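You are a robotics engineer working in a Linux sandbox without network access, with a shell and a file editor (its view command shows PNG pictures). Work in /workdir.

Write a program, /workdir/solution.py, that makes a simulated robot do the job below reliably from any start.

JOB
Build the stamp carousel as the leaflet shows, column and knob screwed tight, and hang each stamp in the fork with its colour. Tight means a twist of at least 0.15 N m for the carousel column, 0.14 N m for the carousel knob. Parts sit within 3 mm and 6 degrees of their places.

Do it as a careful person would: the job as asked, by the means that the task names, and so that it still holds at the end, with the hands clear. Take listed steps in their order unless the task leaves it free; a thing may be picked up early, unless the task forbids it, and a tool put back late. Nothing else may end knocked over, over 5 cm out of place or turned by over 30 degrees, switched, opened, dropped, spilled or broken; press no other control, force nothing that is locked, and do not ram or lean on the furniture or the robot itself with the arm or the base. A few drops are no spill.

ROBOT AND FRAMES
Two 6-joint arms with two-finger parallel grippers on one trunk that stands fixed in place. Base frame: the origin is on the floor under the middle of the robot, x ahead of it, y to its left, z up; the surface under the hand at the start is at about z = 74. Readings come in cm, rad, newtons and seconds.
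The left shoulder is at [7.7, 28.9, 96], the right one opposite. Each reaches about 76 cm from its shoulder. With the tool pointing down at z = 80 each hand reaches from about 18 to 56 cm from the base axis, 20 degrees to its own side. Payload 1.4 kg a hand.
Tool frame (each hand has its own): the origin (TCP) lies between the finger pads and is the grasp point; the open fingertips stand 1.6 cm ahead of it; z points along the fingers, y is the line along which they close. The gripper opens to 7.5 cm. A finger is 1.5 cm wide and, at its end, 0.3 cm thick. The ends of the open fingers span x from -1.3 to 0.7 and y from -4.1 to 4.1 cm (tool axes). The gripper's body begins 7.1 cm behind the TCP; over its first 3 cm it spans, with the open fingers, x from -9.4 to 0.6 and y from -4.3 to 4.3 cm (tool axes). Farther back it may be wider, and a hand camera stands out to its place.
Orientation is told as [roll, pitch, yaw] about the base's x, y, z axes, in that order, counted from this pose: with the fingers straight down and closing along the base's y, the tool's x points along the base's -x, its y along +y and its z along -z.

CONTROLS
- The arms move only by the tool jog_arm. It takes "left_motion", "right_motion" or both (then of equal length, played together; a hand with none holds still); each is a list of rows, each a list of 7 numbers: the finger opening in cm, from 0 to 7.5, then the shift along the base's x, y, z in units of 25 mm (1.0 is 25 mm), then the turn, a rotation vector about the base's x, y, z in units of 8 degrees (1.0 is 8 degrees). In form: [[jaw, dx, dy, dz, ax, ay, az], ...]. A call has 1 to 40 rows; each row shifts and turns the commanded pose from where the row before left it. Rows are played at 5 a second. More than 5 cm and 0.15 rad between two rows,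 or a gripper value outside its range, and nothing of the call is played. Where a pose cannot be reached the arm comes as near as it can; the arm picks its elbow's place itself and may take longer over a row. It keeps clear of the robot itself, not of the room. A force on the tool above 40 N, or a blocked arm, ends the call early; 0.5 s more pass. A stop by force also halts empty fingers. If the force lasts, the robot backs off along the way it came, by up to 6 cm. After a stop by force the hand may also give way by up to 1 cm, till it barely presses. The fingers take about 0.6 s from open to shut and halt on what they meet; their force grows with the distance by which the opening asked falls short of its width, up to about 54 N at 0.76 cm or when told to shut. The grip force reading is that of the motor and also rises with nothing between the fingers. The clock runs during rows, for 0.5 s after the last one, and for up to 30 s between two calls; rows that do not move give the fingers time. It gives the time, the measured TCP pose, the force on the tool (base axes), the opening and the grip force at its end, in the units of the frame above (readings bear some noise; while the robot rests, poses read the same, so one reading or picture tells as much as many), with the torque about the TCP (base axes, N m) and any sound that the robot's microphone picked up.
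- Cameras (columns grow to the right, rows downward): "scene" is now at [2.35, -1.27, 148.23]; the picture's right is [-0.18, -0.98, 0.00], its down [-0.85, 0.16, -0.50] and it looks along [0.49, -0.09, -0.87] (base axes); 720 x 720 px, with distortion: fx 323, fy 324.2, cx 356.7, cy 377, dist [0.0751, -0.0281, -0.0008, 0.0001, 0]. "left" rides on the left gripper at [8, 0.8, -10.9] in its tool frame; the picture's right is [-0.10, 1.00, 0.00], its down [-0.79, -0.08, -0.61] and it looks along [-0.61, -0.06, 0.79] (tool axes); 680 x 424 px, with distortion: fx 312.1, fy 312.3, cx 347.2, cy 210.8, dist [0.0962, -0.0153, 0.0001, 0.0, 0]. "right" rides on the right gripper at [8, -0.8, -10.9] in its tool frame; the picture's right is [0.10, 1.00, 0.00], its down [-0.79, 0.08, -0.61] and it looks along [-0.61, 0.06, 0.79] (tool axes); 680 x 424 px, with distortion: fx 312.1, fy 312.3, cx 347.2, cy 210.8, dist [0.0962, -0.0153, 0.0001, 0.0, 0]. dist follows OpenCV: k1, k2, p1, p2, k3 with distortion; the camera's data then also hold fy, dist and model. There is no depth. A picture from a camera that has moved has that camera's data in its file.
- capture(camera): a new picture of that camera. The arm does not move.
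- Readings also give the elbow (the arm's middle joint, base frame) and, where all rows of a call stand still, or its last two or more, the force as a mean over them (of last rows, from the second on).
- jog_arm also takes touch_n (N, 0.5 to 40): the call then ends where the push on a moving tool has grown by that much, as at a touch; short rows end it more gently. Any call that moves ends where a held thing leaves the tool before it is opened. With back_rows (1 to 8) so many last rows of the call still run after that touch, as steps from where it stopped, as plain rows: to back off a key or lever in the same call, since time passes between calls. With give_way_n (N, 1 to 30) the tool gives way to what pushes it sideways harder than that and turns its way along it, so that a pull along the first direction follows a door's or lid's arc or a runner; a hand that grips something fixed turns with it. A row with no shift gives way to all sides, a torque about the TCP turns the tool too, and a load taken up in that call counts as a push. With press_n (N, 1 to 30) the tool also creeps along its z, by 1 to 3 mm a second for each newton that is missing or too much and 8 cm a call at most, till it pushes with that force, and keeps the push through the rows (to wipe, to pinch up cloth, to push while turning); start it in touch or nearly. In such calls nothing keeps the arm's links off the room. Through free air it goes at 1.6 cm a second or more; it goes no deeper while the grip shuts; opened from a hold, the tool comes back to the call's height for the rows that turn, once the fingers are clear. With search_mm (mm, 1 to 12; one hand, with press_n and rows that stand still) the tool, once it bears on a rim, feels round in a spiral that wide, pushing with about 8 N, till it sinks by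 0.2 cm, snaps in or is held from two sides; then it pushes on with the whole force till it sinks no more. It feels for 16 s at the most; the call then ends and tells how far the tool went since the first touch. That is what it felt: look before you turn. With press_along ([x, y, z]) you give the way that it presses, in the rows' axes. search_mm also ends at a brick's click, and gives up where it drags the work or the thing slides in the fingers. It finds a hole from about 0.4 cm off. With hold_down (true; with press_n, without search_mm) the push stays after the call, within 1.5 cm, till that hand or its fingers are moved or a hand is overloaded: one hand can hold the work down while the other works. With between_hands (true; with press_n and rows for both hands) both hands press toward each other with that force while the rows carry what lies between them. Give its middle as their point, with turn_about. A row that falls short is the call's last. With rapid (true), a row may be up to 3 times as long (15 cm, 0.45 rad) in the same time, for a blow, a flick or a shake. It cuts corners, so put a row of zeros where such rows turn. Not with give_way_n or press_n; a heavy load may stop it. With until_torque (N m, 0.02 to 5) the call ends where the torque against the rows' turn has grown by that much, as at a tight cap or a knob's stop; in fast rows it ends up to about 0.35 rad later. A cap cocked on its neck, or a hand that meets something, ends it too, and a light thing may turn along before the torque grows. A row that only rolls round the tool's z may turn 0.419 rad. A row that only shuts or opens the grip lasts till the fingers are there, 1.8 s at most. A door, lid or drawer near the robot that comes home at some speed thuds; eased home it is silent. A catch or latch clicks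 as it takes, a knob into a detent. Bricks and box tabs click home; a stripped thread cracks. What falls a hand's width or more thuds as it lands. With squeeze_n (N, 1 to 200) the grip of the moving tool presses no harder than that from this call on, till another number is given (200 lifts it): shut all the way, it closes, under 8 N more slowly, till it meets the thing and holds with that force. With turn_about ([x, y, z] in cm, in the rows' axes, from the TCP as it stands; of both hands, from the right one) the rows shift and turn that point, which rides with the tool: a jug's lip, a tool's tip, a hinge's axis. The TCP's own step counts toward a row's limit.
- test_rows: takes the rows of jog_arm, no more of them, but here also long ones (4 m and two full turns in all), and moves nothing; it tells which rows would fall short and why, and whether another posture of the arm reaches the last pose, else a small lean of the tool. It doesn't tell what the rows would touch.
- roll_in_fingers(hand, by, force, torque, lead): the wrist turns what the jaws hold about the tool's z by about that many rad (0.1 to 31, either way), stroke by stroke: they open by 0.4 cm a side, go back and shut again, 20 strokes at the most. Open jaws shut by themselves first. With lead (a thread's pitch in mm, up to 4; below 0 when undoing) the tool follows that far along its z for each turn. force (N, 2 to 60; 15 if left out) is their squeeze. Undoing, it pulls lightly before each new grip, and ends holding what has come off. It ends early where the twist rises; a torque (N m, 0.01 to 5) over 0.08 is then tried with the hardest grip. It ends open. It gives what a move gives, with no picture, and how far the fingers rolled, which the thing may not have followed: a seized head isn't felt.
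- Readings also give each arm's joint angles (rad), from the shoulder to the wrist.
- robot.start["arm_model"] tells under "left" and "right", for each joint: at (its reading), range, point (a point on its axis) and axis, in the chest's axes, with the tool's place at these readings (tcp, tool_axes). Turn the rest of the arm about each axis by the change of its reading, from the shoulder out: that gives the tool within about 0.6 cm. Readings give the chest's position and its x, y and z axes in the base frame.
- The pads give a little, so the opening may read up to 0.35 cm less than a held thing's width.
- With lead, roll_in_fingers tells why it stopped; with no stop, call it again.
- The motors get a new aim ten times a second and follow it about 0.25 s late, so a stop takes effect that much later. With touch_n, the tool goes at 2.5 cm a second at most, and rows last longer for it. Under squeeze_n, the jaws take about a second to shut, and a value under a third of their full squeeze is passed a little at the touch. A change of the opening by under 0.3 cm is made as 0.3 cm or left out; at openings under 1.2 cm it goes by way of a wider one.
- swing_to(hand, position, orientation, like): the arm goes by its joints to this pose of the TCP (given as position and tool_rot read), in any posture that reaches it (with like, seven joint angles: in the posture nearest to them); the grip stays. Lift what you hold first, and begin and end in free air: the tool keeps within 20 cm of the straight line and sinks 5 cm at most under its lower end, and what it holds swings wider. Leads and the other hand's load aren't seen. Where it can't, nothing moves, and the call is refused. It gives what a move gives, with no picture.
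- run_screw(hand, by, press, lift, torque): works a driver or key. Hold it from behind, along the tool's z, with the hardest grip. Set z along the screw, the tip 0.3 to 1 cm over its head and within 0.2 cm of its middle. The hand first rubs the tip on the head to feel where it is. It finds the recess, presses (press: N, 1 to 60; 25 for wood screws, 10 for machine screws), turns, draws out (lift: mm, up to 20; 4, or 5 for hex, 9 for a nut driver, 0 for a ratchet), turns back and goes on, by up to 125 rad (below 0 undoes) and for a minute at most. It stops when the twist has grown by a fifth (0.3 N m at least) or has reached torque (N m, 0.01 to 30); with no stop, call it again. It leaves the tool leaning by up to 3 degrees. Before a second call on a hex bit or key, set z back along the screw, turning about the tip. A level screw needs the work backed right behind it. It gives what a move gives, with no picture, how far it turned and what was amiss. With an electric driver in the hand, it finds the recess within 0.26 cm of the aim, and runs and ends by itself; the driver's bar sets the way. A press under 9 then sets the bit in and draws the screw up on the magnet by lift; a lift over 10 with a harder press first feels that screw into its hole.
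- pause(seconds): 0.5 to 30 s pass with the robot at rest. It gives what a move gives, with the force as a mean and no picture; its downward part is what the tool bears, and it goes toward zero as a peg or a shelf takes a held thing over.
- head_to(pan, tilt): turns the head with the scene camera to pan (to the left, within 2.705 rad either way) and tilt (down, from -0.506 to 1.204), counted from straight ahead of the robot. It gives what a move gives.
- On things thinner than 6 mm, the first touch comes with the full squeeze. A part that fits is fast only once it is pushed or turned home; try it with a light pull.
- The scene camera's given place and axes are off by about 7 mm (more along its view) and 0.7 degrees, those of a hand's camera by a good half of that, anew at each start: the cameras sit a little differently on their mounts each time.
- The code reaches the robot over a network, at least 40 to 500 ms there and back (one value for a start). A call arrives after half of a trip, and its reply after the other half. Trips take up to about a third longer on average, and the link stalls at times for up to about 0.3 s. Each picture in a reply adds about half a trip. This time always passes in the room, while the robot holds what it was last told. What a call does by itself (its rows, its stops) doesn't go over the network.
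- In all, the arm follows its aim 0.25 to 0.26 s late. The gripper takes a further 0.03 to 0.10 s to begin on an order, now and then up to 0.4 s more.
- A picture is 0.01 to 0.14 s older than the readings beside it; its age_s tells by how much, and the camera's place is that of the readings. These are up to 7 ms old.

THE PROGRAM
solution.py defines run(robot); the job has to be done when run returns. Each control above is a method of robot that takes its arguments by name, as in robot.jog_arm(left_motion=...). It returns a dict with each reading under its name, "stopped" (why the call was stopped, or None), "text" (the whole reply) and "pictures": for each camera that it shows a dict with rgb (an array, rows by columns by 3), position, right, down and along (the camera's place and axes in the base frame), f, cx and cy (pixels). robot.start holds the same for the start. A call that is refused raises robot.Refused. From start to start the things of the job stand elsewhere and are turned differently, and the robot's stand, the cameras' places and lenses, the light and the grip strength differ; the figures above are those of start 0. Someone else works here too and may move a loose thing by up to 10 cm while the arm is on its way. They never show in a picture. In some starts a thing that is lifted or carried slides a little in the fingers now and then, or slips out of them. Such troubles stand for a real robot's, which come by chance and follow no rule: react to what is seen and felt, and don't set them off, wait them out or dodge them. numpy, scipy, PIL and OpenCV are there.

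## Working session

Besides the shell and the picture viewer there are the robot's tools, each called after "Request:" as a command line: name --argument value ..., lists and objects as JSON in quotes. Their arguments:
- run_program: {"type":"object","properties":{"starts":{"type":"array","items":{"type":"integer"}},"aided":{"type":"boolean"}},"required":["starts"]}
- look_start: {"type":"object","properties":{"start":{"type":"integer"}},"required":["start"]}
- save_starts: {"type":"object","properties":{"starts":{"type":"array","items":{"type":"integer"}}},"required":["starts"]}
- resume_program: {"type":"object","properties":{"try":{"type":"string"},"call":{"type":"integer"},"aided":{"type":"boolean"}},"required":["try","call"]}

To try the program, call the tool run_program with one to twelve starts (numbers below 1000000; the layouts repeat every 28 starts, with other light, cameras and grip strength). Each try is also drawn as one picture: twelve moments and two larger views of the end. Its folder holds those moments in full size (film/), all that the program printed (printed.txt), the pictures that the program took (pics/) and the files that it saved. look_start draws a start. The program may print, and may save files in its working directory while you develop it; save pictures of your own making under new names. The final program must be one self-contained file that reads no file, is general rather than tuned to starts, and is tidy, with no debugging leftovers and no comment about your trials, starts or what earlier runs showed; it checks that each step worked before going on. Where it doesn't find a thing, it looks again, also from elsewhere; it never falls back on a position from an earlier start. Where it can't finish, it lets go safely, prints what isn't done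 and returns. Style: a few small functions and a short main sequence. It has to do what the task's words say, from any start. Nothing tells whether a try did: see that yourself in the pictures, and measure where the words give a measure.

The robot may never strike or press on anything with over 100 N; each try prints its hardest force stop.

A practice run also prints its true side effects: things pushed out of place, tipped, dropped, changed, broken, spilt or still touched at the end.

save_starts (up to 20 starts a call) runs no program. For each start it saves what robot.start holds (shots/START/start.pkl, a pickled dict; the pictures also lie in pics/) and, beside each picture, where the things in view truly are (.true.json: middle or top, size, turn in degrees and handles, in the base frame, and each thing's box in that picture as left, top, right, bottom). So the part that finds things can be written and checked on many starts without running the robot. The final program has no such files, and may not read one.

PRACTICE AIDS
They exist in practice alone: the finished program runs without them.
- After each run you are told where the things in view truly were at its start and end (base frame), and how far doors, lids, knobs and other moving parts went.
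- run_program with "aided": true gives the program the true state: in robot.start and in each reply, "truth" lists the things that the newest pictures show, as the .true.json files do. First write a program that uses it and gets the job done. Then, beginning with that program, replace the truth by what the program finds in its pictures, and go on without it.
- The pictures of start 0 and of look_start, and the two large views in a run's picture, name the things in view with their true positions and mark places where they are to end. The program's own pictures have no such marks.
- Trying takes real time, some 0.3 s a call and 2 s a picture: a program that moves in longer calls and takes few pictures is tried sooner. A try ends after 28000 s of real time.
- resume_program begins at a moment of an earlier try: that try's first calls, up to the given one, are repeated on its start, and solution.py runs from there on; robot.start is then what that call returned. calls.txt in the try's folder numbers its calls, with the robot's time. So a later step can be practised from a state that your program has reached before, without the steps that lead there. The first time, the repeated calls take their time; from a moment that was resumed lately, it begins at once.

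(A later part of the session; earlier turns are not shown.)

Request:
run_program --starts '[0,1,2,3,4,5,6,7,8,9]' --aided true

```text
start 0: the program ran to its end; ended at 1541 s after 850 calls; force stops 2, the hardest at 44 N; side effects: none; picture: runs/019_start0/film.png
truly, at the start (base frame, cm): carousel foot middle [51.0, -9.0, 76.3], turned -90.0 degrees; brass collar middle [58.2, -30.6, 75.2], turned 89.0 degrees; brass collar middle [43.0, -31.2, 75.2], turned -101.0 degrees; red handled stamp middle [29.8, 23.0, 77.2], turned 101.0 degrees; orange handled stamp middle [46.5, -35.5, 77.8], turned -90.0 degrees; yellow handled stamp middle [53.9, 27.2, 77.8], turned -16.0 degrees; green handled stamp middle [46.5, 20.5, 77.8], turned -90.0 degrees; teal handled stamp middle [48.6, 25.1, 77.8], turned -5.0 degrees; blue handled stamp middle [59.8, -43.7, 77.8], turned 57.0 degrees; purple handled stamp middle [42.2, -42.0, 77.8], turned 134.0 degrees; pink handled stamp middle [65.0, -39.9, 77.2], turned 7.0 degrees; carousel wheel middle [51.0, 8.0, 76.5], turned -90.0 degrees; carousel column middle [47.0, -20.5, 81.4], turned -90.0 degrees; carousel knob middle [55.3, -21.8, 75.6], turned 11.0 degrees; stamp board middle [51.0, -9.0, 75.2], turned -90.0 degrees
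truly, at the end (base frame, cm): carousel foot middle [28.9, -2.7, 75.7], turned -83.0 degrees; red handled stamp middle [31.8, -8.6, 84.3], turned 115.0 degrees; orange handled stamp middle [35.1, -4.9, 84.3], turned -25.0 degrees; yellow handled stamp middle [35.0, 0.1, 84.2], turned -64.0 degrees; green handled stamp middle [31.1, 3.5, 84.3], turned -110.0 degrees; teal handled stamp middle [26.2, 3.1, 84.3], turned -63.0 degrees; blue handled stamp middle [26.0, -6.4, 76.4], turned -155.0 degrees; pink handled stamp middle [65.0, -39.9, 77.2], turned 7.0 degrees; carousel wheel middle [28.9, -2.7, 86.5], turned -65.0 degrees; carousel column middle [28.9, -2.7, 83.0], turned 97.0 degrees; carousel knob middle [28.9, -2.7, 90.0], turned 140.0 degrees
380 red stopped in row 6 (left hand): the force on the tool passed i
408 red stopped in row 21 (left hand): the held thing left the tool;
460 orange it doesn't sit in the fingers as it should
476 orange it doesn't sit in the fingers as it should
491 orange it doesn't sit in the fingers as it should
591 blue it doesn't sit in the fingers as it should
604 blue it isn't where it was
691 purple it isn't where it was
820 pink it isn't where it was
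829 pink it isn't where it was
838 pink it isn't where it was
847 pink it isn't where it was

start 1: the program ran to its end; ended at 930 s after 532 calls; force stops 0; side effects: carousel blue is still touched; picture: runs/019_start1/film.png
truly, at the start (base frame, cm): carousel foot middle [51.0, 6.0, 76.3], turned -90.0 degrees; brass collar middle [51.9, -38.2, 74.6], turned -42.0 degrees; brass collar middle [46.1, -13.6, 75.2], turned -163.0 degrees; red handled stamp middle [32.8, 29.0, 77.2], turned -80.0 degrees; orange handled stamp middle [42.8, -20.2, 77.8], turned -169.0 degrees; yellow handled stamp middle [32.7, 17.7, 77.2], turned 12.0 degrees; green handled stamp middle [34.0, 35.5, 77.2], turned 9.0 degrees; teal handled stamp middle [54.4, 46.1, 77.4], turned 118.0 degrees; blue handled stamp middle [65.6, -26.6, 75.3], turned 40.0 degrees; purple handled stamp middle [46.5, -27.0, 77.8], turned -90.0 degrees; pink handled stamp middle [57.2, -18.2, 77.8], turned 12.0 degrees; carousel wheel middle [51.0, 23.0, 76.5], turned -90.0 degrees; carousel column middle [47.0, -5.5, 81.4], turned -90.0 degrees; carousel knob middle [61.1, -11.8, 75.4], turned -23.0 degrees; stamp board middle [51.0, 6.0, 75.2], turned -90.0 degrees
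truly, at the end (base frame, cm): carousel foot middle [29.5, -2.0, 75.7], turned -128.0 degrees; brass collar middle [29.5, -2.0, 88.2], turned -132.0 degrees; red handled stamp middle [25.1, -6.8, 84.3], turned -134.0 degrees; orange handled stamp middle [29.8, -8.5, 84.3], turned -176.0 degrees; yellow handled stamp middle [34.4, -6.3, 84.3], turned -43.0 degrees; green handled stamp middle [36.0, -1.7, 84.3], turned -86.0 degrees; teal handled stamp middle [33.8, 2.8, 84.3], turned 48.0 degrees; blue handled stamp middle [65.5, -26.6, 85.3], turned 62.0 degrees; purple handled stamp middle [46.5, -27.0, 77.8], turned -90.0 degrees; pink handled stamp middle [57.2, -18.2, 77.8], turned 12.0 degrees; carousel wheel middle [29.5, -2.0, 86.5], turned -132.0 degrees; carousel knob middle [29.5, -2.0, 90.0], turned 171.0 degrees; tea towel middle [79.1, -29.1, 76.5], its own corners [[76.6, -31.4, 74.2], [92.8, -26.9, 74.0], [84.8, -34.7, 75.2], [65.2, -33.4, 74.1]], 17% lying open; stamp carousel leaflet middle [75.8, 1.5, 87.3], turned -86.0 degrees; stamp board middle [51.0, 6.0, 75.2], turned -90.0 degrees
528 blue it doesn't sit in the fingers as it should
532 thing, goal)[-1]
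            ~~~~~~~~^^^^^^^^^^^^^^^^^^
  File "solution.py", line 1075, in best_way
    raise Setback("it sits badly in the fingers")
<run_path>.Setback: it sits badly in the fingers

start 2: the program ran to its end; ended at 1269 s after 725 calls; force stops 0; side effects: carousel pink is still touched; picture: runs/019_start2/film.png
truly, at the start (base frame, cm): carousel foot middle [56.0, -4.0, 76.3], turned -90.0 degrees; brass collar middle [65.9, -28.7, 74.9], turned -112.0 degrees; brass collar middle [47.2, -27.6, 75.2], turned -177.0 degrees; red handled stamp middle [35.2, 13.4, 77.2], turned 22.0 degrees; orange handled stamp middle [47.7, -22.5, 77.8], turned -98.0 degrees; yellow handled stamp middle [58.0, 25.5, 77.8], turned -90.0 degrees; green handled stamp middle [34.5, 30.3, 77.2], turned -58.0 degrees; teal handled stamp middle [58.3, 32.9, 77.8], turned -176.0 degrees; blue handled stamp middle [66.5, -34.7, 77.5], turned 133.0 degrees; purple handled stamp middle [48.2, -38.5, 77.8], turned -91.0 degrees; pink handled stamp middle [64.7, -19.3, 77.8], turned 81.0 degrees; carousel wheel middle [56.0, 13.0, 76.5], turned -90.0 degrees; carousel column middle [52.0, -15.5, 81.4], turned -90.0 degrees; carousel knob middle [56.2, -36.2, 75.6], turned -16.0 degrees; stamp board middle [56.0, -4.0, 75.2], turned -90.0 degrees
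truly, at the end (base frame, cm): carousel foot middle [28.4, -2.3, 75.7], turned -106.0 degrees; brass collar middle [28.4, -2.3, 88.2], turned -78.0 degrees; red handled stamp middle [23.6, -7.2, 84.3], turned -43.0 degrees; orange handled stamp middle [28.5, -9.1, 84.3], turned -89.0 degrees; yellow handled stamp middle [32.9, -6.9, 84.3], turned -134.0 degrees; green handled stamp middle [34.8, -2.4, 84.3], turned -85.0 degrees; teal handled stamp middle [33.1, 2.4, 84.3], turned 136.0 degrees; blue handled stamp middle [28.3, 4.2, 84.3], turned 180.0 degrees; purple handled stamp middle [23.8, 2.2, 84.3], turned -46.0 degrees; pink handled stamp middle [6.1, -0.8, 86.9], turned -164.0 degrees; carousel wheel middle [28.4, -2.4, 86.5], turned -135.0 degrees; carousel column middle [28.4, -2.3, 83.0], turned -51.0 degrees; carousel knob middle [28.4, -2.3, 90.0], turned 69.0 degrees
26 foot stopped in row 11 (right hand): the held thing left the tool
472 yellow it isn't where it was
506 green it doesn't sit in the fingers as it should
520 green it doesn't sit in the fingers as it should
537 green it doesn't sit in the fingers as it should
552 green it doesn't sit in the fingers as it should
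630 pink it doesn't sit in the fingers as it should
643 pink it isn't where it was

start 3: the program ran to its end; ended at 273 s after 104 calls; force stops 0; side effects: none; picture: runs/019_start3/film.png
truly, at the start (base frame, cm): carousel foot middle [51.0, 1.0, 76.3], turned -90.0 degrees; brass collar middle [54.5, -40.6, 74.6], turned 147.0 degrees; brass collar middle [43.9, -16.2, 75.2], turned 121.0 degrees; red handled stamp middle [43.8, 35.0, 77.8], turned 85.0 degrees; orange handled stamp middle [42.6, -21.7, 77.8], turned 170.0 degrees; yellow handled stamp middle [50.0, 34.1, 77.8], turned -19.0 degrees; green handled stamp middle [28.8, 19.7, 77.2], turned 70.0 degrees; teal handled stamp middle [54.5, 36.9, 77.8], turned 5.0 degrees; blue handled stamp middle [65.3, -30.9, 75.3], turned -35.0 degrees; purple handled stamp middle [46.4, -27.7, 77.8], turned 105.0 degrees; pink handled stamp middle [56.8, -34.8, 77.8], turned 88.0 degrees; carousel wheel middle [51.0, 18.0, 76.5], turned -90.0 degrees; carousel column middle [47.0, -10.5, 81.4], turned -90.0 degrees; carousel knob middle [48.3, -21.3, 75.6], turned -27.0 degrees; stamp board middle [51.0, 1.0, 75.2], turned -90.0 degrees
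truly, at the end (base frame, cm): carousel foot middle [29.7, -2.7, 75.7], turned -123.0 degrees; brass collar middle [43.9, -16.2, 75.2], turned 121.0 degrees; red handled stamp middle [43.8, 35.0, 77.8], turned 85.0 degrees; orange handled stamp middle [42.6, -21.7, 77.8], turned 170.0 degrees; yellow handled stamp middle [50.0, 34.1, 77.8], turned -19.0 degrees; green handled stamp middle [28.8, 19.7, 77.2], turned 70.0 degrees; teal handled stamp middle [54.5, 36.9, 77.8], turned 5.0 degrees; blue handled stamp middle [65.3, -30.9, 75.3], turned -35.0 degrees; purple handled stamp middle [46.4, -27.7, 77.8], turned 105.0 degrees; pink handled stamp middle [56.8, -34.8, 77.8], turned 88.0 degrees; carousel wheel middle [51.0, 18.0, 76.5], turned -90.0 degrees; carousel column middle [24.2, -24.6, 75.3], turned -80.0 degrees; carousel knob middle [48.3, -21.3, 75.6], turned -27.0 degrees; stamp carousel leaflet middle [74.3, 1.9, 87.3], turned -98.0 degrees; stamp board middle [51.0, 1.0, 75.2], turned -90.0 degrees
38 column it doesn't sit in the fingers as it should
50 column it isn't where it was
99 column the fingers missed it

start 4: the program ran to its end; ended at 490 s after 254 calls; force stops 0; side effects: carousel knob is still touched; picture: runs/019_start4/film.png
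truly, at the start (base frame, cm): carousel foot middle [51.0, 1.0, 76.3], turned -90.0 degrees; brass collar middle [50.1, -35.6, 75.2], turned 152.0 degrees; brass collar middle [44.2, -20.0, 75.2], turned 123.0 degrees; red handled stamp middle [46.5, 36.0, 77.8], turned -90.0 degrees; orange handled stamp middle [46.5, -25.5, 77.8], turned -90.0 degrees; yellow handled stamp middle [51.0, 30.6, 77.8], turned -172.0 degrees; green handled stamp middle [36.0, 32.4, 75.3], turned -28.0 degrees; teal handled stamp middle [53.7, 37.2, 77.8], turned 100.0 degrees; blue handled stamp middle [51.6, -22.7, 77.8], turned -136.0 degrees; purple handled stamp middle [42.9, -33.8, 77.8], turned -89.0 degrees; pink handled stamp middle [59.3, -36.2, 77.8], turned 60.0 degrees; carousel wheel middle [51.0, 18.0, 76.5], turned -90.0 degrees; carousel column middle [47.0, -10.5, 81.4], turned -90.0 degrees; carousel knob middle [60.8, -8.5, 75.5], turned 175.0 degrees; stamp board middle [51.0, 1.0, 75.2], turned -90.0 degrees
truly, at the end (base frame, cm): carousel foot middle [30.2, -2.6, 75.7], turned -110.0 degrees; brass collar middle [30.2, -2.5, 88.2], turned -157.0 degrees; red handled stamp middle [46.5, 36.0, 77.8], turned -90.0 degrees; orange handled stamp middle [46.5, -25.5, 77.8], turned -90.0 degrees; yellow handled stamp middle [51.0, 30.6, 77.8], turned -172.0 degrees; green handled stamp middle [36.0, 32.4, 75.3], turned -28.0 degrees; teal handled stamp middle [53.7, 37.2, 77.8], turned 100.0 degrees; blue handled stamp middle [51.6, -22.7, 77.8], turned -136.0 degrees; pink handled stamp middle [59.3, -36.2, 77.8], turned 60.0 degrees; carousel wheel middle [30.2, -2.6, 86.5], turned -123.0 degrees; carousel column middle [30.2, -2.6, 83.0], turned 112.0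 degrees; carousel knob middle [61.0, -8.6, 79.7], turned 174.0 degrees; stamp board middle [51.0, 1.0, 75.2], turned -90.0 degrees; stamp carousel leaflet middle [76.3, 0.6, 87.3], turned -92.0 degrees; tea towel middle [79.2, -34.2, 76.6], its own corners [[76.6, -36.5, 74.2], [92.8, -31.9, 74.0], [85.0, -39.7, 75.2], [65.2, -39.0, 74.1]], 17% lying open
254 knob it sits badly in the fingers
254 ck([self.q, reachable(path)])
                              ~~~~~~~~~^^^^^^
  File "solution.py", line 587, in reachable
    raise Setback("it is out of reach")
<run_path>.Setback: it is out of reach

start 5: the program ran to its end; ended at 1300 s after 630 calls; force stops 1, the hardest at 40 N; side effects: carousel purple on the floor; picture: runs/019_start5/film.png
truly, at the start (base frame, cm): carousel foot middle [51.0, 1.0, 76.3], turned -90.0 degrees; brass collar middle [54.2, -22.1, 75.2], turned 35.0 degrees; brass collar middle [43.4, -19.6, 75.2], turned -83.0 degrees; red handled stamp middle [46.4, 33.5, 77.8], turned -52.0 degrees; orange handled stamp middle [43.5, -23.5, 77.8], turned 0.0 degrees; yellow handled stamp middle [53.0, 30.5, 77.8], turned -90.0 degrees; green handled stamp middle [33.6, 17.9, 77.2], turned 127.0 degrees; teal handled stamp middle [52.6, 37.7, 77.8], turned -177.0 degrees; blue handled stamp middle [56.6, -38.1, 77.6], turned -40.0 degrees; purple handled stamp middle [46.4, -35.4, 77.8], turned -179.0 degrees; pink handled stamp middle [50.9, -41.4, 77.2], turned -157.0 degrees; carousel wheel middle [51.0, 18.0, 76.5], turned -90.0 degrees; carousel column middle [47.0, -10.5, 81.4], turned -90.0 degrees; carousel knob middle [60.9, -16.7, 75.4], turned 149.0 degrees; stamp board middle [51.0, 1.0, 75.2], turned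 -90.0 degrees; stamp carousel leaflet middle [72.1, 9.4, 87.3], turned -89.0 degrees
truly, at the end (base frame, cm): carousel foot middle [30.0, -3.2, 75.7], turned -113.0 degrees; red handled stamp middle [26.9, -8.8, 84.3], turned -122.0 degrees; orange handled stamp middle [31.8, -9.5, 84.3], turned 18.0 degrees; yellow handled stamp middle [35.6, -6.4, 84.3], turned -117.0 degrees; green handled stamp middle [36.5, -1.6, 84.3], turned 110.0 degrees; teal handled stamp middle [33.3, 2.3, 84.3], turned 151.0 degrees; blue handled stamp middle [28.4, 2.9, 84.3], turned 15.0 degrees; purple handled stamp middle [-30.2, -44.2, 1.3], turned 12.0 degrees; pink handled stamp middle [50.9, -41.4, 77.2], turned -157.0 degrees; carousel wheel middle [30.1, -3.2, 86.5], turned -120.0 degrees; carousel column middle [30.0, -3.2, 83.0], turned 94.0 degrees; carousel knob middle [30.0, -3.2, 90.0], turned -12.0 degrees
444 yellow it isn't where it was
448 yellow it isn't where it was
463 yellow it doesn't sit in the fingers as it should
477 yellow it doesn't sit in the fingers as it should
498 green it doesn't sit in the fingers as it should
583 purple stopped in row 2 (right hand): the force on the tool passed 
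594 purple it isn't where it was
604 purple it isn't where it was
610 pink it isn't where it was
615 pink it isn't where it was
621 pink it isn't where it was
627 pink it isn't where it was

start 6: the program ran to its end; ended at 553 s after 262 calls; force stops 0; side effects: carousel knob is still touched; picture: runs/019_start6/film.png
truly, at the start (base frame, cm): carousel foot middle [56.0, 11.0, 76.3], turned -90.0 degrees; brass collar middle [55.5, -28.0, 74.9], turned -48.0 degrees; brass collar middle [50.8, -8.0, 75.2], turned -145.0 degrees; red handled stamp middle [33.7, 36.1, 77.2], turned -86.0 degrees; orange handled stamp middle [50.2, -13.6, 77.8], turned 153.0 degrees; yellow handled stamp middle [41.4, 24.9, 77.2], turned -102.0 degrees; green handled stamp middle [51.0, 45.1, 77.8], turned -173.0 degrees; teal handled stamp middle [58.0, 46.0, 77.8], turned -90.0 degrees; blue handled stamp middle [59.2, -9.5, 77.8], turned 71.0 degrees; purple handled stamp middle [49.6, -23.2, 77.8], turned 52.0 degrees; pink handled stamp middle [56.2, 1.5, 77.8], turned 93.0 degrees; carousel wheel middle [56.0, 28.0, 76.5], turned -90.0 degrees; carousel column middle [52.0, -0.5, 81.4], turned -90.0 degrees; carousel knob middle [63.4, -14.9, 75.6], turned 124.0 degrees; stamp board middle [56.0, 11.0, 75.2], turned -90.0 degrees
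truly, at the end (base frame, cm): carousel foot middle [29.1, -2.4, 75.7], turned -130.0 degrees; brass collar middle [29.1, -2.4, 88.2], turned -149.0 degrees; red handled stamp middle [33.7, 36.1, 77.2], turned -86.0 degrees; orange handled stamp middle [50.2, -13.6, 77.8], turned 153.0 degrees; yellow handled stamp middle [41.4, 24.9, 77.2], turned -102.0 degrees; green handled stamp middle [51.0, 45.1, 77.8], turned -173.0 degrees; teal handled stamp middle [58.0, 46.0, 77.8], turned -90.0 degrees; blue handled stamp middle [59.2, -9.5, 77.8], turned 71.0 degrees; purple handled stamp middle [49.6, -23.2, 77.8], turned 52.0 degrees; pink handled stamp middle [56.2, 1.5, 77.8], turned 93.0 degrees; carousel wheel middle [29.1, -2.3, 86.5], turned -155.0 degrees; carousel column middle [29.1, -2.4, 83.0], turned 23.0 degrees; carousel knob middle [64.3, -14.7, 86.2], turned 123.0 degrees; tea towel middle [84.2, -24.1, 76.6], its own corners [[81.6, -26.4, 74.2], [97.8, -21.9, 74.0], [90.0, -29.6, 75.2], [70.2, -29.0, 74.1]], 17% lying open; stamp board middle [56.0, 11.0, 75.2], turned -90.0 degrees; stamp carousel leaflet middle [79.8, 11.5, 87.3], turned -87.0 degrees
259 knob it sits badly in the fingers
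262 ck([self.q, reachable(path)])
                              ~~~~~~~~~^^^^^^
  File "solution.py", line 587, in reachable
    raise Setback("it is out of reach")
<run_path>.Setback: it is out of reach

start 7: the program ran to its end; ended at 629 s after 363 calls; force stops 0; side effects: none; picture: runs/019_start7/film.png
truly, at the start (base frame, cm): carousel foot middle [56.0, -4.0, 76.3], turned -90.0 degrees; brass collar middle [64.4, -31.2, 75.2], turned -171.0 degrees; brass collar middle [50.1, -20.1, 75.2], turned 86.0 degrees; red handled stamp middle [37.7, 27.5, 77.2], turned 19.0 degrees; orange handled stamp middle [48.3, -31.9, 77.8], turned 20.0 degrees; yellow handled stamp middle [52.0, 31.7, 77.8], turned -24.0 degrees; green handled stamp middle [38.3, 11.3, 77.2], turned 13.0 degrees; teal handled stamp middle [58.0, 31.0, 77.8], turned -90.0 degrees; blue handled stamp middle [64.4, -15.7, 77.8], turned -167.0 degrees; purple handled stamp middle [51.5, -37.0, 77.8], turned -90.0 degrees; pink handled stamp middle [56.4, -17.9, 77.8], turned -70.0 degrees; carousel wheel middle [56.0, 13.0, 76.5], turned -90.0 degrees; carousel column middle [52.0, -15.5, 81.4], turned -90.0 degrees; carousel knob middle [58.6, -42.5, 75.5], turned -30.0 degrees; stamp board middle [56.0, -4.0, 75.2], turned -90.0 degrees
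truly, at the end (base frame, cm): carousel foot middle [29.4, -3.3, 75.7], turned -59.0 degrees; brass collar middle [29.4, -3.3, 88.2], turned -145.0 degrees; red handled stamp middle [37.7, 27.5, 77.2], turned 19.0 degrees; orange handled stamp middle [48.3, -31.9, 77.8], turned 20.0 degrees; yellow handled stamp middle [52.0, 31.7, 77.8], turned -24.0 degrees; green handled stamp middle [38.3, 11.3, 77.2], turned 13.0 degrees; teal handled stamp middle [58.0, 31.0, 77.8], turned -90.0 degrees; blue handled stamp middle [64.4, -15.7, 77.8], turned -167.0 degrees; purple handled stamp middle [51.5, -37.0, 77.8], turned -90.0 degrees; pink handled stamp middle [56.4, -17.9, 77.8], turned -70.0 degrees; carousel wheel middle [29.4, -3.3, 86.5], turned -123.0 degrees; carousel column middle [29.4, -3.3, 83.0], turned 124.0 degrees; carousel knob middle [25.1, -7.8, 86.8], turned -53.0 degrees
22 foot stopped in row 10 (right hand): the held thing left the tool
328 knob the fingers missed it
337 knob it isn't where it was
348 knob it isn't where it was
360 knob it isn't where it was

start 8: the program ran to its end; ended at 594 s after 309 calls; force stops 0; side effects: carousel knob is still touched; picture: runs/019_start8/film.png
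truly, at the start (base frame, cm): carousel foot middle [51.0, 11.0, 76.3], turned -90.0 degrees; brass collar middle [59.5, -16.1, 75.2], turned 54.0 degrees; brass collar middle [46.4, -5.4, 75.2], turned -156.0 degrees; red handled stamp middle [34.8, 32.5, 77.2], turned -77.0 degrees; orange handled stamp middle [46.2, -12.9, 77.8], turned -4.0 degrees; yellow handled stamp middle [53.0, 40.5, 77.8], turned -90.0 degrees; green handled stamp middle [44.1, 44.5, 77.8], turned -35.0 degrees; teal handled stamp middle [54.5, 48.2, 77.8], turned -133.0 degrees; blue handled stamp middle [61.6, -28.1, 77.4], turned -22.0 degrees; purple handled stamp middle [46.5, -22.0, 77.8], turned -90.0 degrees; pink handled stamp middle [53.0, -24.9, 77.8], turned -33.0 degrees; carousel wheel middle [51.0, 28.0, 76.5], turned -90.0 degrees; carousel column middle [47.0, -0.5, 81.4], turned -90.0 degrees; carousel knob middle [58.0, -8.5, 75.6], turned -169.0 degrees; stamp board middle [51.0, 11.0, 75.2], turned -90.0 degrees
truly, at the end (base frame, cm): carousel foot middle [29.1, -1.6, 75.7], turned -118.0 degrees; brass collar middle [29.1, -1.5, 88.2], turned -155.0 degrees; red handled stamp middle [34.8, 32.5, 77.2], turned -77.0 degrees; orange handled stamp middle [46.2, -12.9, 77.8], turned -4.0 degrees; yellow handled stamp middle [53.0, 40.5, 77.8], turned -90.0 degrees; teal handled stamp middle [54.5, 48.2, 77.8], turned -133.0 degrees; blue handled stamp middle [61.6, -28.1, 77.4], turned -21.0 degrees; purple handled stamp middle [46.5, -22.0, 77.8], turned -90.0 degrees; pink handled stamp middle [53.0, -24.9, 77.8], turned -33.0 degrees; carousel wheel middle [29.1, -1.5, 86.5], turned -157.0 degrees; carousel column middle [29.1, -1.6, 83.0], turned 137.0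 degrees; carousel knob middle [27.9, -2.9, 103.3], turned -25.0 degrees; stamp board middle [51.0, 11.0, 75.2], turned -90.0 degrees
306 knob it doesn't go on
309 ck([self.q, reachable(path)])
                              ~~~~~~~~~^^^^^^
  File "solution.py", line 587, in reachable
    raise Setback("it is out of reach")
<run_path>.Setback: it is out of reach

start 9: the program ran to its end; ended at 1312 s after 735 calls; force stops 1, the hardest at 40 N; side effects: carousel red is still touched; picture: runs/019_start9/film.png
truly, at the start (base frame, cm): carousel foot middle [51.0, 1.0, 76.3], turned -90.0 degrees; brass collar middle [54.0, -22.5, 75.2], turned -24.0 degrees; brass collar middle [45.7, -20.2, 75.2], turned 19.0 degrees; red handled stamp middle [37.3, 21.9, 77.2], turned -45.0 degrees; orange handled stamp middle [46.5, -25.5, 77.8], turned -90.0 degrees; yellow handled stamp middle [48.2, 35.5, 77.8], turned -89.0 degrees; green handled stamp middle [43.0, 30.4, 77.8], turned -54.0 degrees; teal handled stamp middle [53.0, 36.0, 77.8], turned -90.0 degrees; blue handled stamp middle [63.4, -22.8, 77.2], turned 15.0 degrees; purple handled stamp middle [43.9, -31.3, 77.8], turned -46.0 degrees; pink handled stamp middle [58.2, -40.9, 77.2], turned -79.0 degrees; carousel wheel middle [51.0, 18.0, 76.5], turned -90.0 degrees; carousel column middle [47.0, -10.5, 81.4], turned -90.0 degrees; carousel knob middle [47.6, -42.0, 75.0], turned -109.0 degrees; stamp board middle [51.0, 1.0, 75.2], turned -90.0 degrees
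truly, at the end (base frame, cm): carousel foot middle [29.5, -2.3, 75.7], turned -117.0 degrees; brass collar middle [29.5, -2.4, 88.2], turned 13.0 degrees; red handled stamp middle [13.0, -7.3, 86.9], turned 30.0 degrees; orange handled stamp middle [27.1, -8.4, 84.3], turned -22.0 degrees; yellow handled stamp middle [32.1, -8.3, 84.3], turned -165.0 degrees; green handled stamp middle [35.7, -4.7, 84.3], turned -108.0 degrees; teal handled stamp middle [35.6, 0.4, 84.3], turned -154.0 degrees; blue handled stamp middle [31.9, 3.8, 84.3], turned 67.0 degrees; purple handled stamp middle [26.8, 3.7, 84.3], turned 23.0 degrees; pink handled stamp middle [23.6, -4.9, 84.3], turned -69.0 degrees; carousel wheel middle [29.6, -2.4, 86.5], turned -156.0 degrees; carousel column middle [29.5, -2.3, 83.0], turned -7.0 degrees; carousel knob middle [29.5, -2.3, 90.0], turned 75.0 degrees
233 c2 stopped in row 7 (right hand): the held thing left the tool;
408 red stopped in row 2 (left hand): the force on the tool passed i
435 red it isn't in its place
439 red it isn't where it was
478 yellow it doesn't sit in the fingers as it should
491 yellow it doesn't sit in the fingers as it should
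504 yellow it doesn't sit in the fingers as it should
517 yellow it doesn't sit in the fingers as it should
584 blue it doesn't sit in the fingers as it should
627 pink it isn't where it was
733 pink no hand can get at it
```

```bash
cd /workdir; for s in 0 2; do echo == $s; cut -c1-220 runs/019_start$s/say.txt | grep -v '^Setback' | tr '\n' ';' | sed 's/it doesn.t sit in the fingers as it should/NOSIT/g'; done; cd dev; python3 lg.py 019_start0 368 412 red,wheel | cut -c1-170
```

```text
== 0
[13 35s] > set_foot foot;[20 52s] > set_down right foot;[29 69s] > screw_on column;[130 321s] > slip_on c1;[165 380s] > slip_on wheel;[208 448s] > slip_on c2;[236 500s] > screw_on knob;[366 814s] > hang red;[380 840s] STOPPED stopped in row 6 (left hand): the force on the tool passed its limit at 40 N (the readings are from after the stop); the commanded pose is now the measured one;[380 840s] ! hang red stopped in row 6 (left hand): the force on the tool passed its limit at 40 N (the readings are from after the stop); the commanded pose is now the measured one;[381 842s] TEXT stops so far: 1, the hardest at 40 N;[381 842s] > set_down left red;[382 845s] TEXT stops so far: 1, the hardest at 40 N;[384 854s] STOPPED stopped in row 37 (left hand): the force on the tool passed its limit at 44 N (the readings are from after the stop); the commanded pose is now the measured one;[384 854s] ! set_down left red stopped in row 37 (left hand): the force on the tool passed its limit at 44 N (the readings are from after the stop); the commanded pose is now the measured one;[385 856s] TEXT stops so far: 2, the hardest at 44 N;[385 856s] > set_down left red;[386 859s] TEXT stops so far: 2, the hardest at 44 N;[388 862s] TEXT stops so far: 2, the hardest at 44 N;[389 863s] TEXT stops so far: 2, the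 hardest at 44 N;[390 865s] TEXT stops so far: 2, the hardest at 44 N;[391 867s] TEXT stops so far: 2, the hardest at 44 N;[393 870s] TEXT stops so far: 2, the hardest at 44 N;[395 870s] > hang red;[396 877s] TEXT stops so far: 2, the hardest at 44 N;[398 880s] TEXT stops so far: 2, the hardest at 44 N;[400 882s] TEXT stops so far: 2, the hardest at 44 N;[401 883s] TEXT stops so far: 2, the hardest at 44 N;[402 884s] TEXT stops so far: 2, the hardest at 44 N;[403 885s] TEXT stops so far: 2, the hardest at 44 N;[404 886s] TEXT stops so far: 2, the hardest at 44 N;[405 888s] TEXT stops so far: 2, the hardest at 44 N;[406 890s] TEXT stops so far: 2, the hardest at 44 N;[408 896s] STOPPED stopped in row 21 (left hand): the held thing left the tool; the commanded pose is now the measured one;[408 896s] ! hang red stopped in row 21 (left hand): the held thing left the tool; the commanded pose is now the measured one;[409 897s] TEXT stops so far: 2, the hardest at 44 N;[410 899s] TEXT stops so far: 2, the hardest at 44 N;[411 901s] TEXT stops so far: 2, the hardest at 44 N;[412 906s] TEXT stops so far: 2, the hardest at 44 N;[413 906s] > hang red;[414 912s] TEXT stops so far: 2, the hardest at 44 N;[416 915s] TEXT stops so far: 2, the hardest at 44 N;[418 916s] TEXT stops so far: 2, the hardest at 44 N;[419 917s] TEXT stops so far: 2, the hardest at 44 N;[420 918s] TEXT stops so far: 2, the hardest at 44 N;[421 919s] TEXT stops so far: 2, the hardest at 44 N;[422 920s] TEXT stops so far: 2, the hardest at 44 N;[423 922s] TEXT stops so far: 2, the hardest at 44 N;[424 924s] TEXT stops so far: 2, the hardest at 44 N;[426 932s] TEXT stops so far: 2, the hardest at 44 N;[429 935s] TEXT stops so far: 2, the hardest at 44 N;[430 938s] TEXT stops so far: 2, the hardest at 44 N;[433 940s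] TEXT stops so far: 2, the hardest at 44 N;[434 942s] TEXT stops so far: 2, the hardest at 44 N;[435 943s] TEXT stops so far: 2, the hardest at 44 N;[436 944s] TEXT stops so far: 2, the hardest at 44 N;[437 947s] TEXT stops so far: 2, the hardest at 44 N;[439 952s] TEXT stops so far: 2, the hardest at 44 N;[440 952s] > hang orange;[441 957s] TEXT stops so far: 2, the hardest at 44 N;[443 960s] TEXT stops so far: 2, the hardest at 44 N;[445 962s] TEXT stops so far: 2, the hardest at 44 N;[446 963s] TEXT stops so far: 2, the hardest at 44 N;[447 964s] TEXT stops so far: 2, the hardest at 44 N;[448 965s] TEXT stops so far: 2, the hardest at 44 N;[449 966s] TEXT stops so far: 2, the hardest at 44 N;[450 968s] TEXT stops so far: 2, the hardest at 44 N;[451 970s] TEXT stops so far: 2, the hardest at 44 N;[453 974s] TEXT stops so far: 2, the hardest at 44 N;[455 977s] TEXT stops so far: 2, the hardest at 44 N;[456 978s] TEXT stops so far: 2, the hardest at 44 N;[457 979s] TEXT stops so far: 2, the hardest at 44 N;[458 981s] TEXT stops so far: 2, the hardest at 44 N;[460 981s] ! hang orange NOSIT;[461 984s] TEXT stops so far: 2, the hardest at 44 N;[462 986s] TEXT stops so far: 2, the hardest at 44 N;[463 988s] TEXT stops so far: 2, the hardest at 44 N;[464 992s] TEXT stops so far: 2, the hardest at 44 N;[465 992s] > hang orange;[466 998s] TEXT stops so far: 2, the hardest at 44 N;[467 1002s] TEXT stops so far: 2, the hardest at 44 N;[469 1005s] TEXT stops so far: 2, the hardest at 44 N;[471 1006s] TEXT stops so far: 2, the hardest at 44 N;[472 1007s] TEXT stops so far: 2, the hardest at 44 N;[473 1009s] TEXT stops so far: 2, the hardest at 44 N;[474 1011s] TEXT stops so far: 2, the hardest at 44 N;[476 1011s] ! hang orange NOSIT;[477 1013s] TEXT stops so far: 2, the hardest at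 44 N;[478 1014s] TEXT stops so far: 2, the hardest at 44 N;[479 1016s] TEXT stops so far: 2, the hardest at 44 N;[480 1021s] TEXT stops so far: 2, the hardest at 44 N;[481 1023s] TEXT stops so far: 2, the hardest at 44 N;[482 1023s] > hang orange;[483 1032s] TEXT stops so far: 2, the hardest at 44 N;[485 1034s] TEXT stops so far: 2, the hardest at 44 N;[487 1036s] TEXT stops so far: 2, the hardest at 44 N;[488 1038s] TEXT stops so far: 2, the hardest at 44 N;[489 1040s] TEXT stops so far: 2, the hardest at 44 N;[491 1040s] ! hang orange NOSIT;[492 1044s] TEXT stops so far: 2, the hardest at 44 N;[493 1045s] TEXT stops so far: 2, the hardest at 44 N;[494 1047s] TEXT stops so far: 2, the hardest at 44 N;[495 1051s] TEXT stops so far: 2, the hardest at 44 N;[496 1051s] > hang orange;[497 1060s] TEXT stops so far: 2, the hardest at 44 N;[499 1063s] TEXT stops so far: 2, the hardest at 44 N;[501 1065s] TEXT stops so far: 2, the hardest at 44 N;[502 1066s] TEXT stops so far: 2, the hardest at 44 N;[503 1067s] TEXT stops so far: 2, the hardest at 44 N;[504 1069s] TEXT stops so far: 2, the hardest at 44 N;[506 1072s] TEXT stops so far: 2, the hardest at 44 N;[507 1073s] TEXT stops so far: 2, the hardest at 44 N;[508 1074s] TEXT stops so far: 2, the hardest at 44 N;[509 1077s] TEXT stops so far: 2, the hardest at 44 N;[511 1082s] TEXT stops so far: 2, the hardest at 44 N;[512 1082s] > hang yellow;[513 1088s] TEXT stops so far: 2, the hardest at 44 N;[515 1091s] TEXT stops so far: 2, the hardest at 44 N;[517 1093s] TEXT stops so far: 2, the hardest at 44 N;[518 1094s] TEXT stops so far: 2, the hardest at 44 N;[519 1095s] TEXT stops so far: 2, the hardest at 44 N;[520 1097s] TEXT stops so far: 2, the hardest at 44 N;[522 1101s] TEXT stops so far: 2, the hardest at 44 N;[524 1104s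] TEXT stops so far: 2, the hardest at 44 N;[525 1107s] TEXT stops so far: 2, the hardest at 44 N;[527 1108s] TEXT stops so far: 2, the hardest at 44 N;[528 1110s] TEXT stops so far: 2, the hardest at 44 N;[529 1112s] TEXT stops so far: 2, the hardest at 44 N;[530 1112s] TEXT stops so far: 2, the hardest at 44 N;[531 1114s] TEXT stops so far: 2, the hardest at 44 N;[532 1116s] TEXT stops so far: 2, the hardest at 44 N;[534 1121s] TEXT stops so far: 2, the hardest at 44 N;[535 1121s] > hang green;[536 1126s] TEXT stops so far: 2, the hardest at 44 N;[538 1129s] TEXT stops so far: 2, the hardest at 44 N;[540 1131s] TEXT stops so far: 2, the hardest at 44 N;[541 1133s] TEXT stops so far: 2, the hardest at 44 N;[543 1137s] TEXT stops so far: 2, the hardest at 44 N;[545 1140s] TEXT stops so far: 2, the hardest at 44 N;[546 1142s] TEXT stops so far: 2, the hardest at 44 N;[548 1144s] TEXT stops so far: 2, the hardest at 44 N;[549 1146s] TEXT stops so far: 2, the hardest at 44 N;[550 1147s] TEXT stops so far: 2, the hardest at 44 N;[551 1149s] TEXT stops so far: 2, the hardest at 44 N;[552 1151s] TEXT stops so far: 2, the hardest at 44 N;[554 1155s] TEXT stops so far: 2, the hardest at 44 N;[555 1155s] > hang teal;[556 1161s] TEXT stops so far: 2, the hardest at 44 N;[558 1163s] TEXT stops so far: 2, the hardest at 44 N;[560 1165s] TEXT stops so far: 2, the hardest at 44 N;[561 1168s] TEXT stops so far: 2, the hardest at 44 N;[563 1172s] TEXT stops so far: 2, the hardest at 44 N;[565 1175s] TEXT stops so far: 2, the hardest at 44 N;[566 1178s] TEXT stops so far: 2, the hardest at 44 N;[568 1180s] TEXT stops so far: 2, the hardest at 44 N;[569 1180s] TEXT stops so far: 2, the hardest at 44 N;[570 1182s] TEXT stops so far: 2, the hardest at 44 N;[571 1184s] TEXT stops so far: 2,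 the hardest at 44 N;[572 1185s] TEXT stops so far: 2, the hardest at 44 N;[573 1187s] TEXT stops so far: 2, the hardest at 44 N;[575 1192s] TEXT stops so far: 2, the hardest at 44 N;[576 1192s] > hang blue;[577 1197s] TEXT stops so far: 2, the hardest at 44 N;[579 1200s] TEXT stops so far: 2, the hardest at 44 N;[581 1201s] TEXT stops so far: 2, the hardest at 44 N;[582 1202s] TEXT stops so far: 2, the hardest at 44 N;[583 1203s] TEXT stops so far: 2, the hardest at 44 N;[584 1204s] TEXT stops so far: 2, the hardest at 44 N;[585 1205s] TEXT stops so far: 2, the hardest at 44 N;[586 1207s] TEXT stops so far: 2, the hardest at 44 N;[587 1209s] TEXT stops so far: 2, the hardest at 44 N;[589 1217s] TEXT stops so far: 2, the hardest at 44 N;[591 1217s] ! hang blue NOSIT;[592 1220s] TEXT stops so far: 2, the hardest at 44 N;[592 1220s] > set_down right blue;[593 1223s] TEXT stops so far: 2, the hardest at 44 N;[595 1229s] TEXT stops so far: 2, the hardest at 44 N;[596 1230s] TEXT stops so far: 2, the hardest at 44 N;[597 1232s] TEXT heard: thud, thud;stops so far: 2, the hardest at 44 N;[598 1233s] TEXT stops so far: 2, the hardest at 44 N;[600 1235s] TEXT stops so far: 2, the hardest at 44 N;[602 1235s] > hang blue;[603 1239s] TEXT stops so far: 2, the hardest at 44 N;[604 1239s] ! hang blue it isn't where it was;[605 1241s] TEXT stops so far: 2, the hardest at 44 N;[607 1241s] > hunt blue stamp;[608 1243s] TEXT stops so far: 2, the hardest at 44 N;[611 1246s] TEXT stops so far: 2, the hardest at 44 N;[614 1248s] TEXT stops so far: 2, the hardest at 44 N;[615 1251s] TEXT stops so far: 2, the hardest at 44 N;[618 1255s] TEXT stops so far: 2, the hardest at 44 N;[619 1256s] TEXT stops so far: 2, the hardest at 44 N;[622 1258s] TEXT stops so far: 2, the hardest at 44 N;[623 1262s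] TEXT stops so far: 2, the hardest at 44 N;[626 1266s] TEXT stops so far: 2, the hardest at 44 N;[627 1268s] TEXT stops so far: 2, the hardest at 44 N;[630 1270s] TEXT stops so far: 2, the hardest at 44 N;[631 1273s] TEXT stops so far: 2, the hardest at 44 N;[634 1277s] TEXT stops so far: 2, the hardest at 44 N;[635 1278s] TEXT stops so far: 2, the hardest at 44 N;[638 1281s] TEXT stops so far: 2, the hardest at 44 N;[639 1283s] TEXT stops so far: 2, the hardest at 44 N;[642 1287s] TEXT stops so far: 2, the hardest at 44 N;[643 1288s] TEXT stops so far: 2, the hardest at 44 N;[646 1291s] TEXT stops so far: 2, the hardest at 44 N;[648 1291s] > hunt blue stamp;[649 1293s] TEXT stops so far: 2, the hardest at 44 N;[652 1296s] TEXT stops so far: 2, the hardest at 44 N;[655 1298s] TEXT stops so far: 2, the hardest at 44 N;[656 1301s] TEXT stops so far: 2, the hardest at 44 N;[659 1305s] TEXT stops so far: 2, the hardest at 44 N;[660 1306s] TEXT stops so far: 2, the hardest at 44 N;[663 1309s] TEXT stops so far: 2, the hardest at 44 N;[664 1312s] TEXT stops so far: 2, the hardest at 44 N;[667 1318s] TEXT stops so far: 2, the hardest at 44 N;[668 1319s] TEXT stops so far: 2, the hardest at 44 N;[671 1321s] TEXT stops so far: 2, the hardest at 44 N;[672 1324s] TEXT stops so far: 2, the hardest at 44 N;[675 1328s] TEXT stops so far: 2, the hardest at 44 N;[676 1329s] TEXT stops so far: 2, the hardest at 44 N;[679 1332s] TEXT stops so far: 2, the hardest at 44 N;[680 1334s] TEXT stops so far: 2, the hardest at 44 N;[683 1338s] TEXT stops so far: 2, the hardest at 44 N;[684 1340s] TEXT stops so far: 2, the hardest at 44 N;NOT DONE blue stamp;[687 1342s] TEXT stops so far: 2, the hardest at 44 N;[689 1342s] > hang purple;[690 1346s] TEXT stops so far: 2, the hardest at 44 N;[691 1346s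] ! hang purple it isn't where it was;[692 1348s] TEXT stops so far: 2, the hardest at 44 N;[694 1348s] > hunt purple stamp;[695 1351s] TEXT stops so far: 2, the hardest at 44 N;[698 1354s] TEXT stops so far: 2, the hardest at 44 N;[701 1356s] TEXT stops so far: 2, the hardest at 44 N;[702 1359s] TEXT stops so far: 2, the hardest at 44 N;[705 1363s] TEXT stops so far: 2, the hardest at 44 N;[706 1364s] TEXT stops so far: 2, the hardest at 44 N;[709 1367s] TEXT stops so far: 2, the hardest at 44 N;[710 1370s] TEXT stops so far: 2, the hardest at 44 N;[713 1375s] TEXT stops so far: 2, the hardest at 44 N;[714 1376s] TEXT stops so far: 2, the hardest at 44 N;[717 1379s] TEXT stops so far: 2, the hardest at 44 N;[718 1381s] TEXT stops so far: 2, the hardest at 44 N;[721 1386s] TEXT stops so far: 2, the hardest at 44 N;[722 1387s] TEXT stops so far: 2, the hardest at 44 N;[725 1389s] TEXT stops so far: 2, the hardest at 44 N;[726 1392s] TEXT stops so far: 2, the hardest at 44 N;[729 1396s] TEXT stops so far: 2, the hardest at 44 N;[730 1397s] TEXT stops so far: 2, the hardest at 44 N;[733 1400s] TEXT stops so far: 2, the hardest at 44 N;[735 1400s] > hunt purple stamp;[736 1402s] TEXT stops so far: 2, the hardest at 44 N;[739 1405s] TEXT stops so far: 2, the hardest at 44 N;[742 1408s] TEXT stops so far: 2, the hardest at 44 N;[743 1410s] TEXT stops so far: 2, the hardest at 44 N;[746 1414s] TEXT stops so far: 2, the hardest at 44 N;[747 1416s] TEXT stops so far: 2, the hardest at 44 N;[750 1418s] TEXT stops so far: 2, the hardest at 44 N;[751 1422s] TEXT stops so far: 2, the hardest at 44 N;[754 1427s] TEXT stops so far: 2, the hardest at 44 N;[755 1428s] TEXT stops so far: 2, the hardest at 44 N;[758 1431s] TEXT stops so far: 2, the hardest at 44 N;[759 1433s] TEXT stops so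 far: 2, the hardest at 44 N;[762 1438s] TEXT stops so far: 2, the hardest at 44 N;[763 1439s] TEXT stops so far: 2, the hardest at 44 N;[766 1441s] TEXT stops so far: 2, the hardest at 44 N;[767 1444s] TEXT stops so far: 2, the hardest at 44 N;[770 1448s] TEXT stops so far: 2, the hardest at 44 N;[771 1449s] TEXT stops so far: 2, the hardest at 44 N;[774 1452s] TEXT stops so far: 2, the hardest at 44 N;[776 1452s] > hunt purple stamp;[777 1455s] TEXT stops so far: 2, the hardest at 44 N;[780 1458s] TEXT stops so far: 2, the hardest at 44 N;[783 1460s] TEXT stops so far: 2, the hardest at 44 N;[784 1463s] TEXT stops so far: 2, the hardest at 44 N;[787 1467s] TEXT stops so far: 2, the hardest at 44 N;[788 1469s] TEXT stops so far: 2, the hardest at 44 N;[791 1472s] TEXT stops so far: 2, the hardest at 44 N;[792 1475s] TEXT stops so far: 2, the hardest at 44 N;[795 1480s] TEXT stops so far: 2, the hardest at 44 N;[796 1481s] TEXT stops so far: 2, the hardest at 44 N;[799 1484s] TEXT stops so far: 2, the hardest at 44 N;[800 1487s] TEXT stops so far: 2, the hardest at 44 N;[803 1491s] TEXT stops so far: 2, the hardest at 44 N;[804 1492s] TEXT stops so far: 2, the hardest at 44 N;[807 1495s] TEXT stops so far: 2, the hardest at 44 N;[808 1498s] TEXT stops so far: 2, the hardest at 44 N;[811 1502s] TEXT stops so far: 2, the hardest at 44 N;[812 1503s] TEXT stops so far: 2, the hardest at 44 N;NOT DONE purple stamp;[815 1506s] TEXT stops so far: 2, the hardest at 44 N;[817 1506s] > hang pink;[818 1509s] TEXT stops so far: 2, the hardest at 44 N;[819 1510s] TEXT stops so far: 2, the hardest at 44 N;[820 1510s] ! hang pink it isn't where it was;[821 1512s] TEXT stops so far: 2, the hardest at 44 N;[823 1512s] > hunt pink stamp;[824 1515s] TEXT stops so far: 2, the hardest at 44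 N;[826 1515s] > hang pink;[827 1519s] TEXT stops so far: 2, the hardest at 44 N;[828 1520s] TEXT stops so far: 2, the hardest at 44 N;[829 1520s] ! hang pink it isn't where it was;[830 1521s] TEXT stops so far: 2, the hardest at 44 N;[832 1521s] > hunt pink stamp;[833 1524s] TEXT stops so far: 2, the hardest at 44 N;[835 1524s] > hang pink;[836 1528s] TEXT stops so far: 2, the hardest at 44 N;[837 1529s] TEXT stops so far: 2, the hardest at 44 N;[838 1529s] ! hang pink it isn't where it was;[839 1530s] TEXT stops so far: 2, the hardest at 44 N;[841 1530s] > hunt pink stamp;[842 1533s] TEXT stops so far: 2, the hardest at 44 N;[844 1533s] > hang pink;[845 1536s] TEXT stops so far: 2, the hardest at 44 N;[846 1537s] TEXT stops so far: 2, the hardest at 44 N;[847 1537s] ! hang pink it isn't where it was;NOT DONE pink stamp;[848 1539s] TEXT stops so far: 2, the hardest at 44 N;[850 1539s] real 2326 cpu 184 pics 315;== 2
[13 35s] > set_foot foot;[25 53s] > set_down right foot;[26 57s] STOPPED stopped in row 11 (right hand): the held thing left the tool; the commanded pose is now the measured one;[26 57s] ! set_down right foot stopped in row 11 (right hand): the held thing left the tool; the commanded pose is now the measured one;[26 57s] ! set_foot foot stopped in row 11 (right hand): the held thing left the tool; the commanded pose is now the measured one;[31 64s] > set_foot foot;[38 82s] > set_down right foot;[47 95s] > screw_on column;[186 372s] > slip_on c1;[218 421s] > slip_on wheel;[246 469s] > slip_on c2;[293 526s] > screw_on knob;[427 817s] > hang red;[449 853s] > hang orange;[470 884s] > hang yellow;[472 890s] ! hang yellow it isn't where it was;[474 894s] > hang yellow;[493 926s] > hang green;[506 945s] ! hang green NOSIT;[511 953s] > hang green;[520 969s] ! hang green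 NOSIT;[525 977s] > hang green;[537 995s] ! hang green NOSIT;[542 1003s] > hang green;[552 1019s] ! hang green NOSIT;NOT DONE green stamp;[557 1027s] > hang teal;[576 1057s] > hang blue;[596 1092s] > hang purple;[618 1128s] > hang pink;[630 1147s] ! hang pink NOSIT;[631 1149s] > set_down right pink;[641 1163s] > hang pink;[643 1167s] ! hang pink it isn't where it was;[645 1169s] > hunt pink stamp;[685 1218s] > hunt pink stamp;NOT DONE pink stamp;[725 1268s] real 2006 cpu 171 pics 236;368 LOOK l whee:1.16/.4 red:.86/1.0 |red [29.8,23.0,77.2] t0 e[.47,-.1,.0] t0 y101/0 |whe [28.9,-2.6,86.5] t0 e[.35,-.18,.05] t0 y-124/0
369 823s l 8 29.6,23.0,80.1 g4.7 F1,0,-1 T0.04   
370 LOOK l red:.82/1.0 |red [29.8,23.0,77.2] t0 e[.47,-.1,.0] t0 y101/0 |whe [28.9,-2.6,86.5] t0 e[.35,-.18,.05] t0 y-124/0
371 825s l 2 29.6,23.1,80.1 g2.1 F1,-1,0 T-0.01   
372 827s l 7 29.6,23.1,83.2 g2.1 F1,1,0 T-0.03   
373 LOOK l whee:1.17/.3 red:1.03/.8 |red [29.8,23.2,80.4] t1 e[.51,-.19,-.07] t1 y101/1 |whe [28.9,-2.6,86.5] t0 e[.35,-.18,.05] t0 y-124/0
374 832s l 32 1.5,-2.0,94.1 g2.1 F1,4,-2 T0.04   
375 LOOK l red:.69/.8 |red [1.5,-1.9,90.6] t17 e[.13,-.14,-.1] t17 y-6/0 |whe [28.9,-2.6,86.5] t0 e[.35,-.18,.05] t0 y-124/0
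376 LOOK s whee:1.01/.9 |red [1.5,-1.9,90.6] t17 e[.13,-.13,-.1] t17 y-7/1 |whe [28.9,-2.6,86.5] t0 e[.34,-.18,.05] t0 y-124/0
377 835s l 28 1.5,-1.9,94.1 g2.1 F-1,4,-2 T0.03   
378 836s l 1 1.7,-2.0,93.8 g2.1 F0,3,0 T0.06   
379 838s l 10 34.4,12.8,89.1 g2.1 F-2,2,-1 T0.00   
380 840s l 9 21.2,2.0,87.0 g2.1 F0,-2,5 T0.04  stopped in row 6 (left hand): the force on the tool passed its limit at 40 N (the readings are from after the stop); the co
381 842s l 6 21.7,2.8,88.0 g2.1 F-1,1,0 T0.02   
382 845s l 16 18.5,17.8,88.5 g2.1 F1,-2,1 T0.04   
383 LOOK l red:.93/.8 |red [19.0,17.4,85.6] t8 e[.43,-.13,.01] t8 y64/1 |whe [29.0,-2.7,86.5] t0 e[.24,-.08,.05] t0 y-58/23
384 854s l 40 14.5,14.0,91.9 g2.1 F1,1,6 T0.00  stopped in row 37 (left hand): the force on the tool passed its limit at 44 N (the readings are from after the stop); the 
385 856s l 5 14.7,14.1,93.3 g2.1 F0,0,0 T0.00   
386 859s l 10 30.4,24.3,82.5 g2.1 F2,-1,0 T0.00   
387 LOOK l red:.81/.8 |red [30.1,24.4,79.8] t10 e[.46,-.08,-.09] t9 y94/2 |whe [29.0,-2.7,86.5] t0 e[.24,-.08,.05] t0 y-58/23
388 862s l 11 30.0,24.4,79.9 g2.1 F0,1,8 T0.00   
389 863s l 1 30.0,24.4,79.9 g2.1 F-3,0,4 T-0.05   
390 865s l 2 29.9,24.5,79.8 g4.7 F-2,0,2 T-0.02   
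391 867s l 7 29.8,24.6,84.1 g4.7 F-1,0,0 T-0.03   
392 LOOK l red:.79/1.0 |red [30.0,24.5,77.2] t0 e[.37,-.08,.0] t0 y98/1 |whe [29.0,-2.7,86.5] t0 e[.22,-.11,.05] t0 y-58/23
393 870s l 9 27.2,36.4,96.9 g4.7 F-2,0,0 T0.04   
394 LOOK s whee:.38/.9 red:.91/1.0 |red [30.0,24.5,77.2] t0 e[.39,-.07,.0] t0 y98/1 |whe [29.0,-2.7,86.5] t0 e[.22,-.1,.05] t0 y-58/23
395 LOOK s 
396 877s l 9 29.1,24.9,84.6 g4.7 F0,0,0 T-0.01   
397 LOOK l whee:1.03/.9 red:.90/1.0 |red [30.0,24.5,77.2] t0 e[.39,-.08,.0] t0 y98/0 |whe [29.0,-2.7,86.5] t0 e[.26,-.17,.06] t0 y-58/0
398 880s l 7 30.1,24.8,79.8 g4.7 F0,0,-1 T0.03   
399 LOOK l red:.85/1.0 |red [30.0,24.5,77.2] t0 e[.39,-.08,.0] t0 y98/0 |whe [29.0,-2.7,86.5] t0 e[.26,-.17,.06] t0 y-58/0
400 882s l 1 29.9,24.8,79.8 g4.7 F3,0,-2 T-0.02   
401 883s l 1 30.0,24.5,80.4 g4.7 F2,-2,0 T0.03   
402 884s l 1 29.5,24.6,79.8 g4.7 F-2,0,0 T-0.03   
403 885s l 1 29.7,24.7,79.9 g4.7 F1,0,-1 T0.03   
404 886s l 1 30.0,24.6,80.3 g4.7 F2,0,-1 T0.03   
405 888s l 2 29.9,24.6,80.3 g2.1 F1,0,1 T0.04   
406 890s l 7 30.4,24.6,83.3 g2.1 F0,0,1 T0.01   
407 LOOK l red:1.06/.8 |red [30.5,24.7,80.2] t1 e[.37,-.07,.03] t1 y99/0 |whe [29.0,-2.7,86.5] t0 e[.26,-.17,.06] t0 y-58/0
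408 896s l 21 35.1,-10.3,87.7 g0.0 F-1,0,1 T0.02  stopped in row 21 (left hand): the held thing left the tool; the commanded pose is now the measured one 
409 897s l 1 35.0,-10.3,87.8 g0.0 F0,-2,0 T-0.02   
410 899s l 2 35.0,-10.3,87.8 g4.6 F1,0,0 T0.00   
411 901s l 8 34.7,-9.7,92.8 g4.6 F-1,2,-2 T0.02   
```

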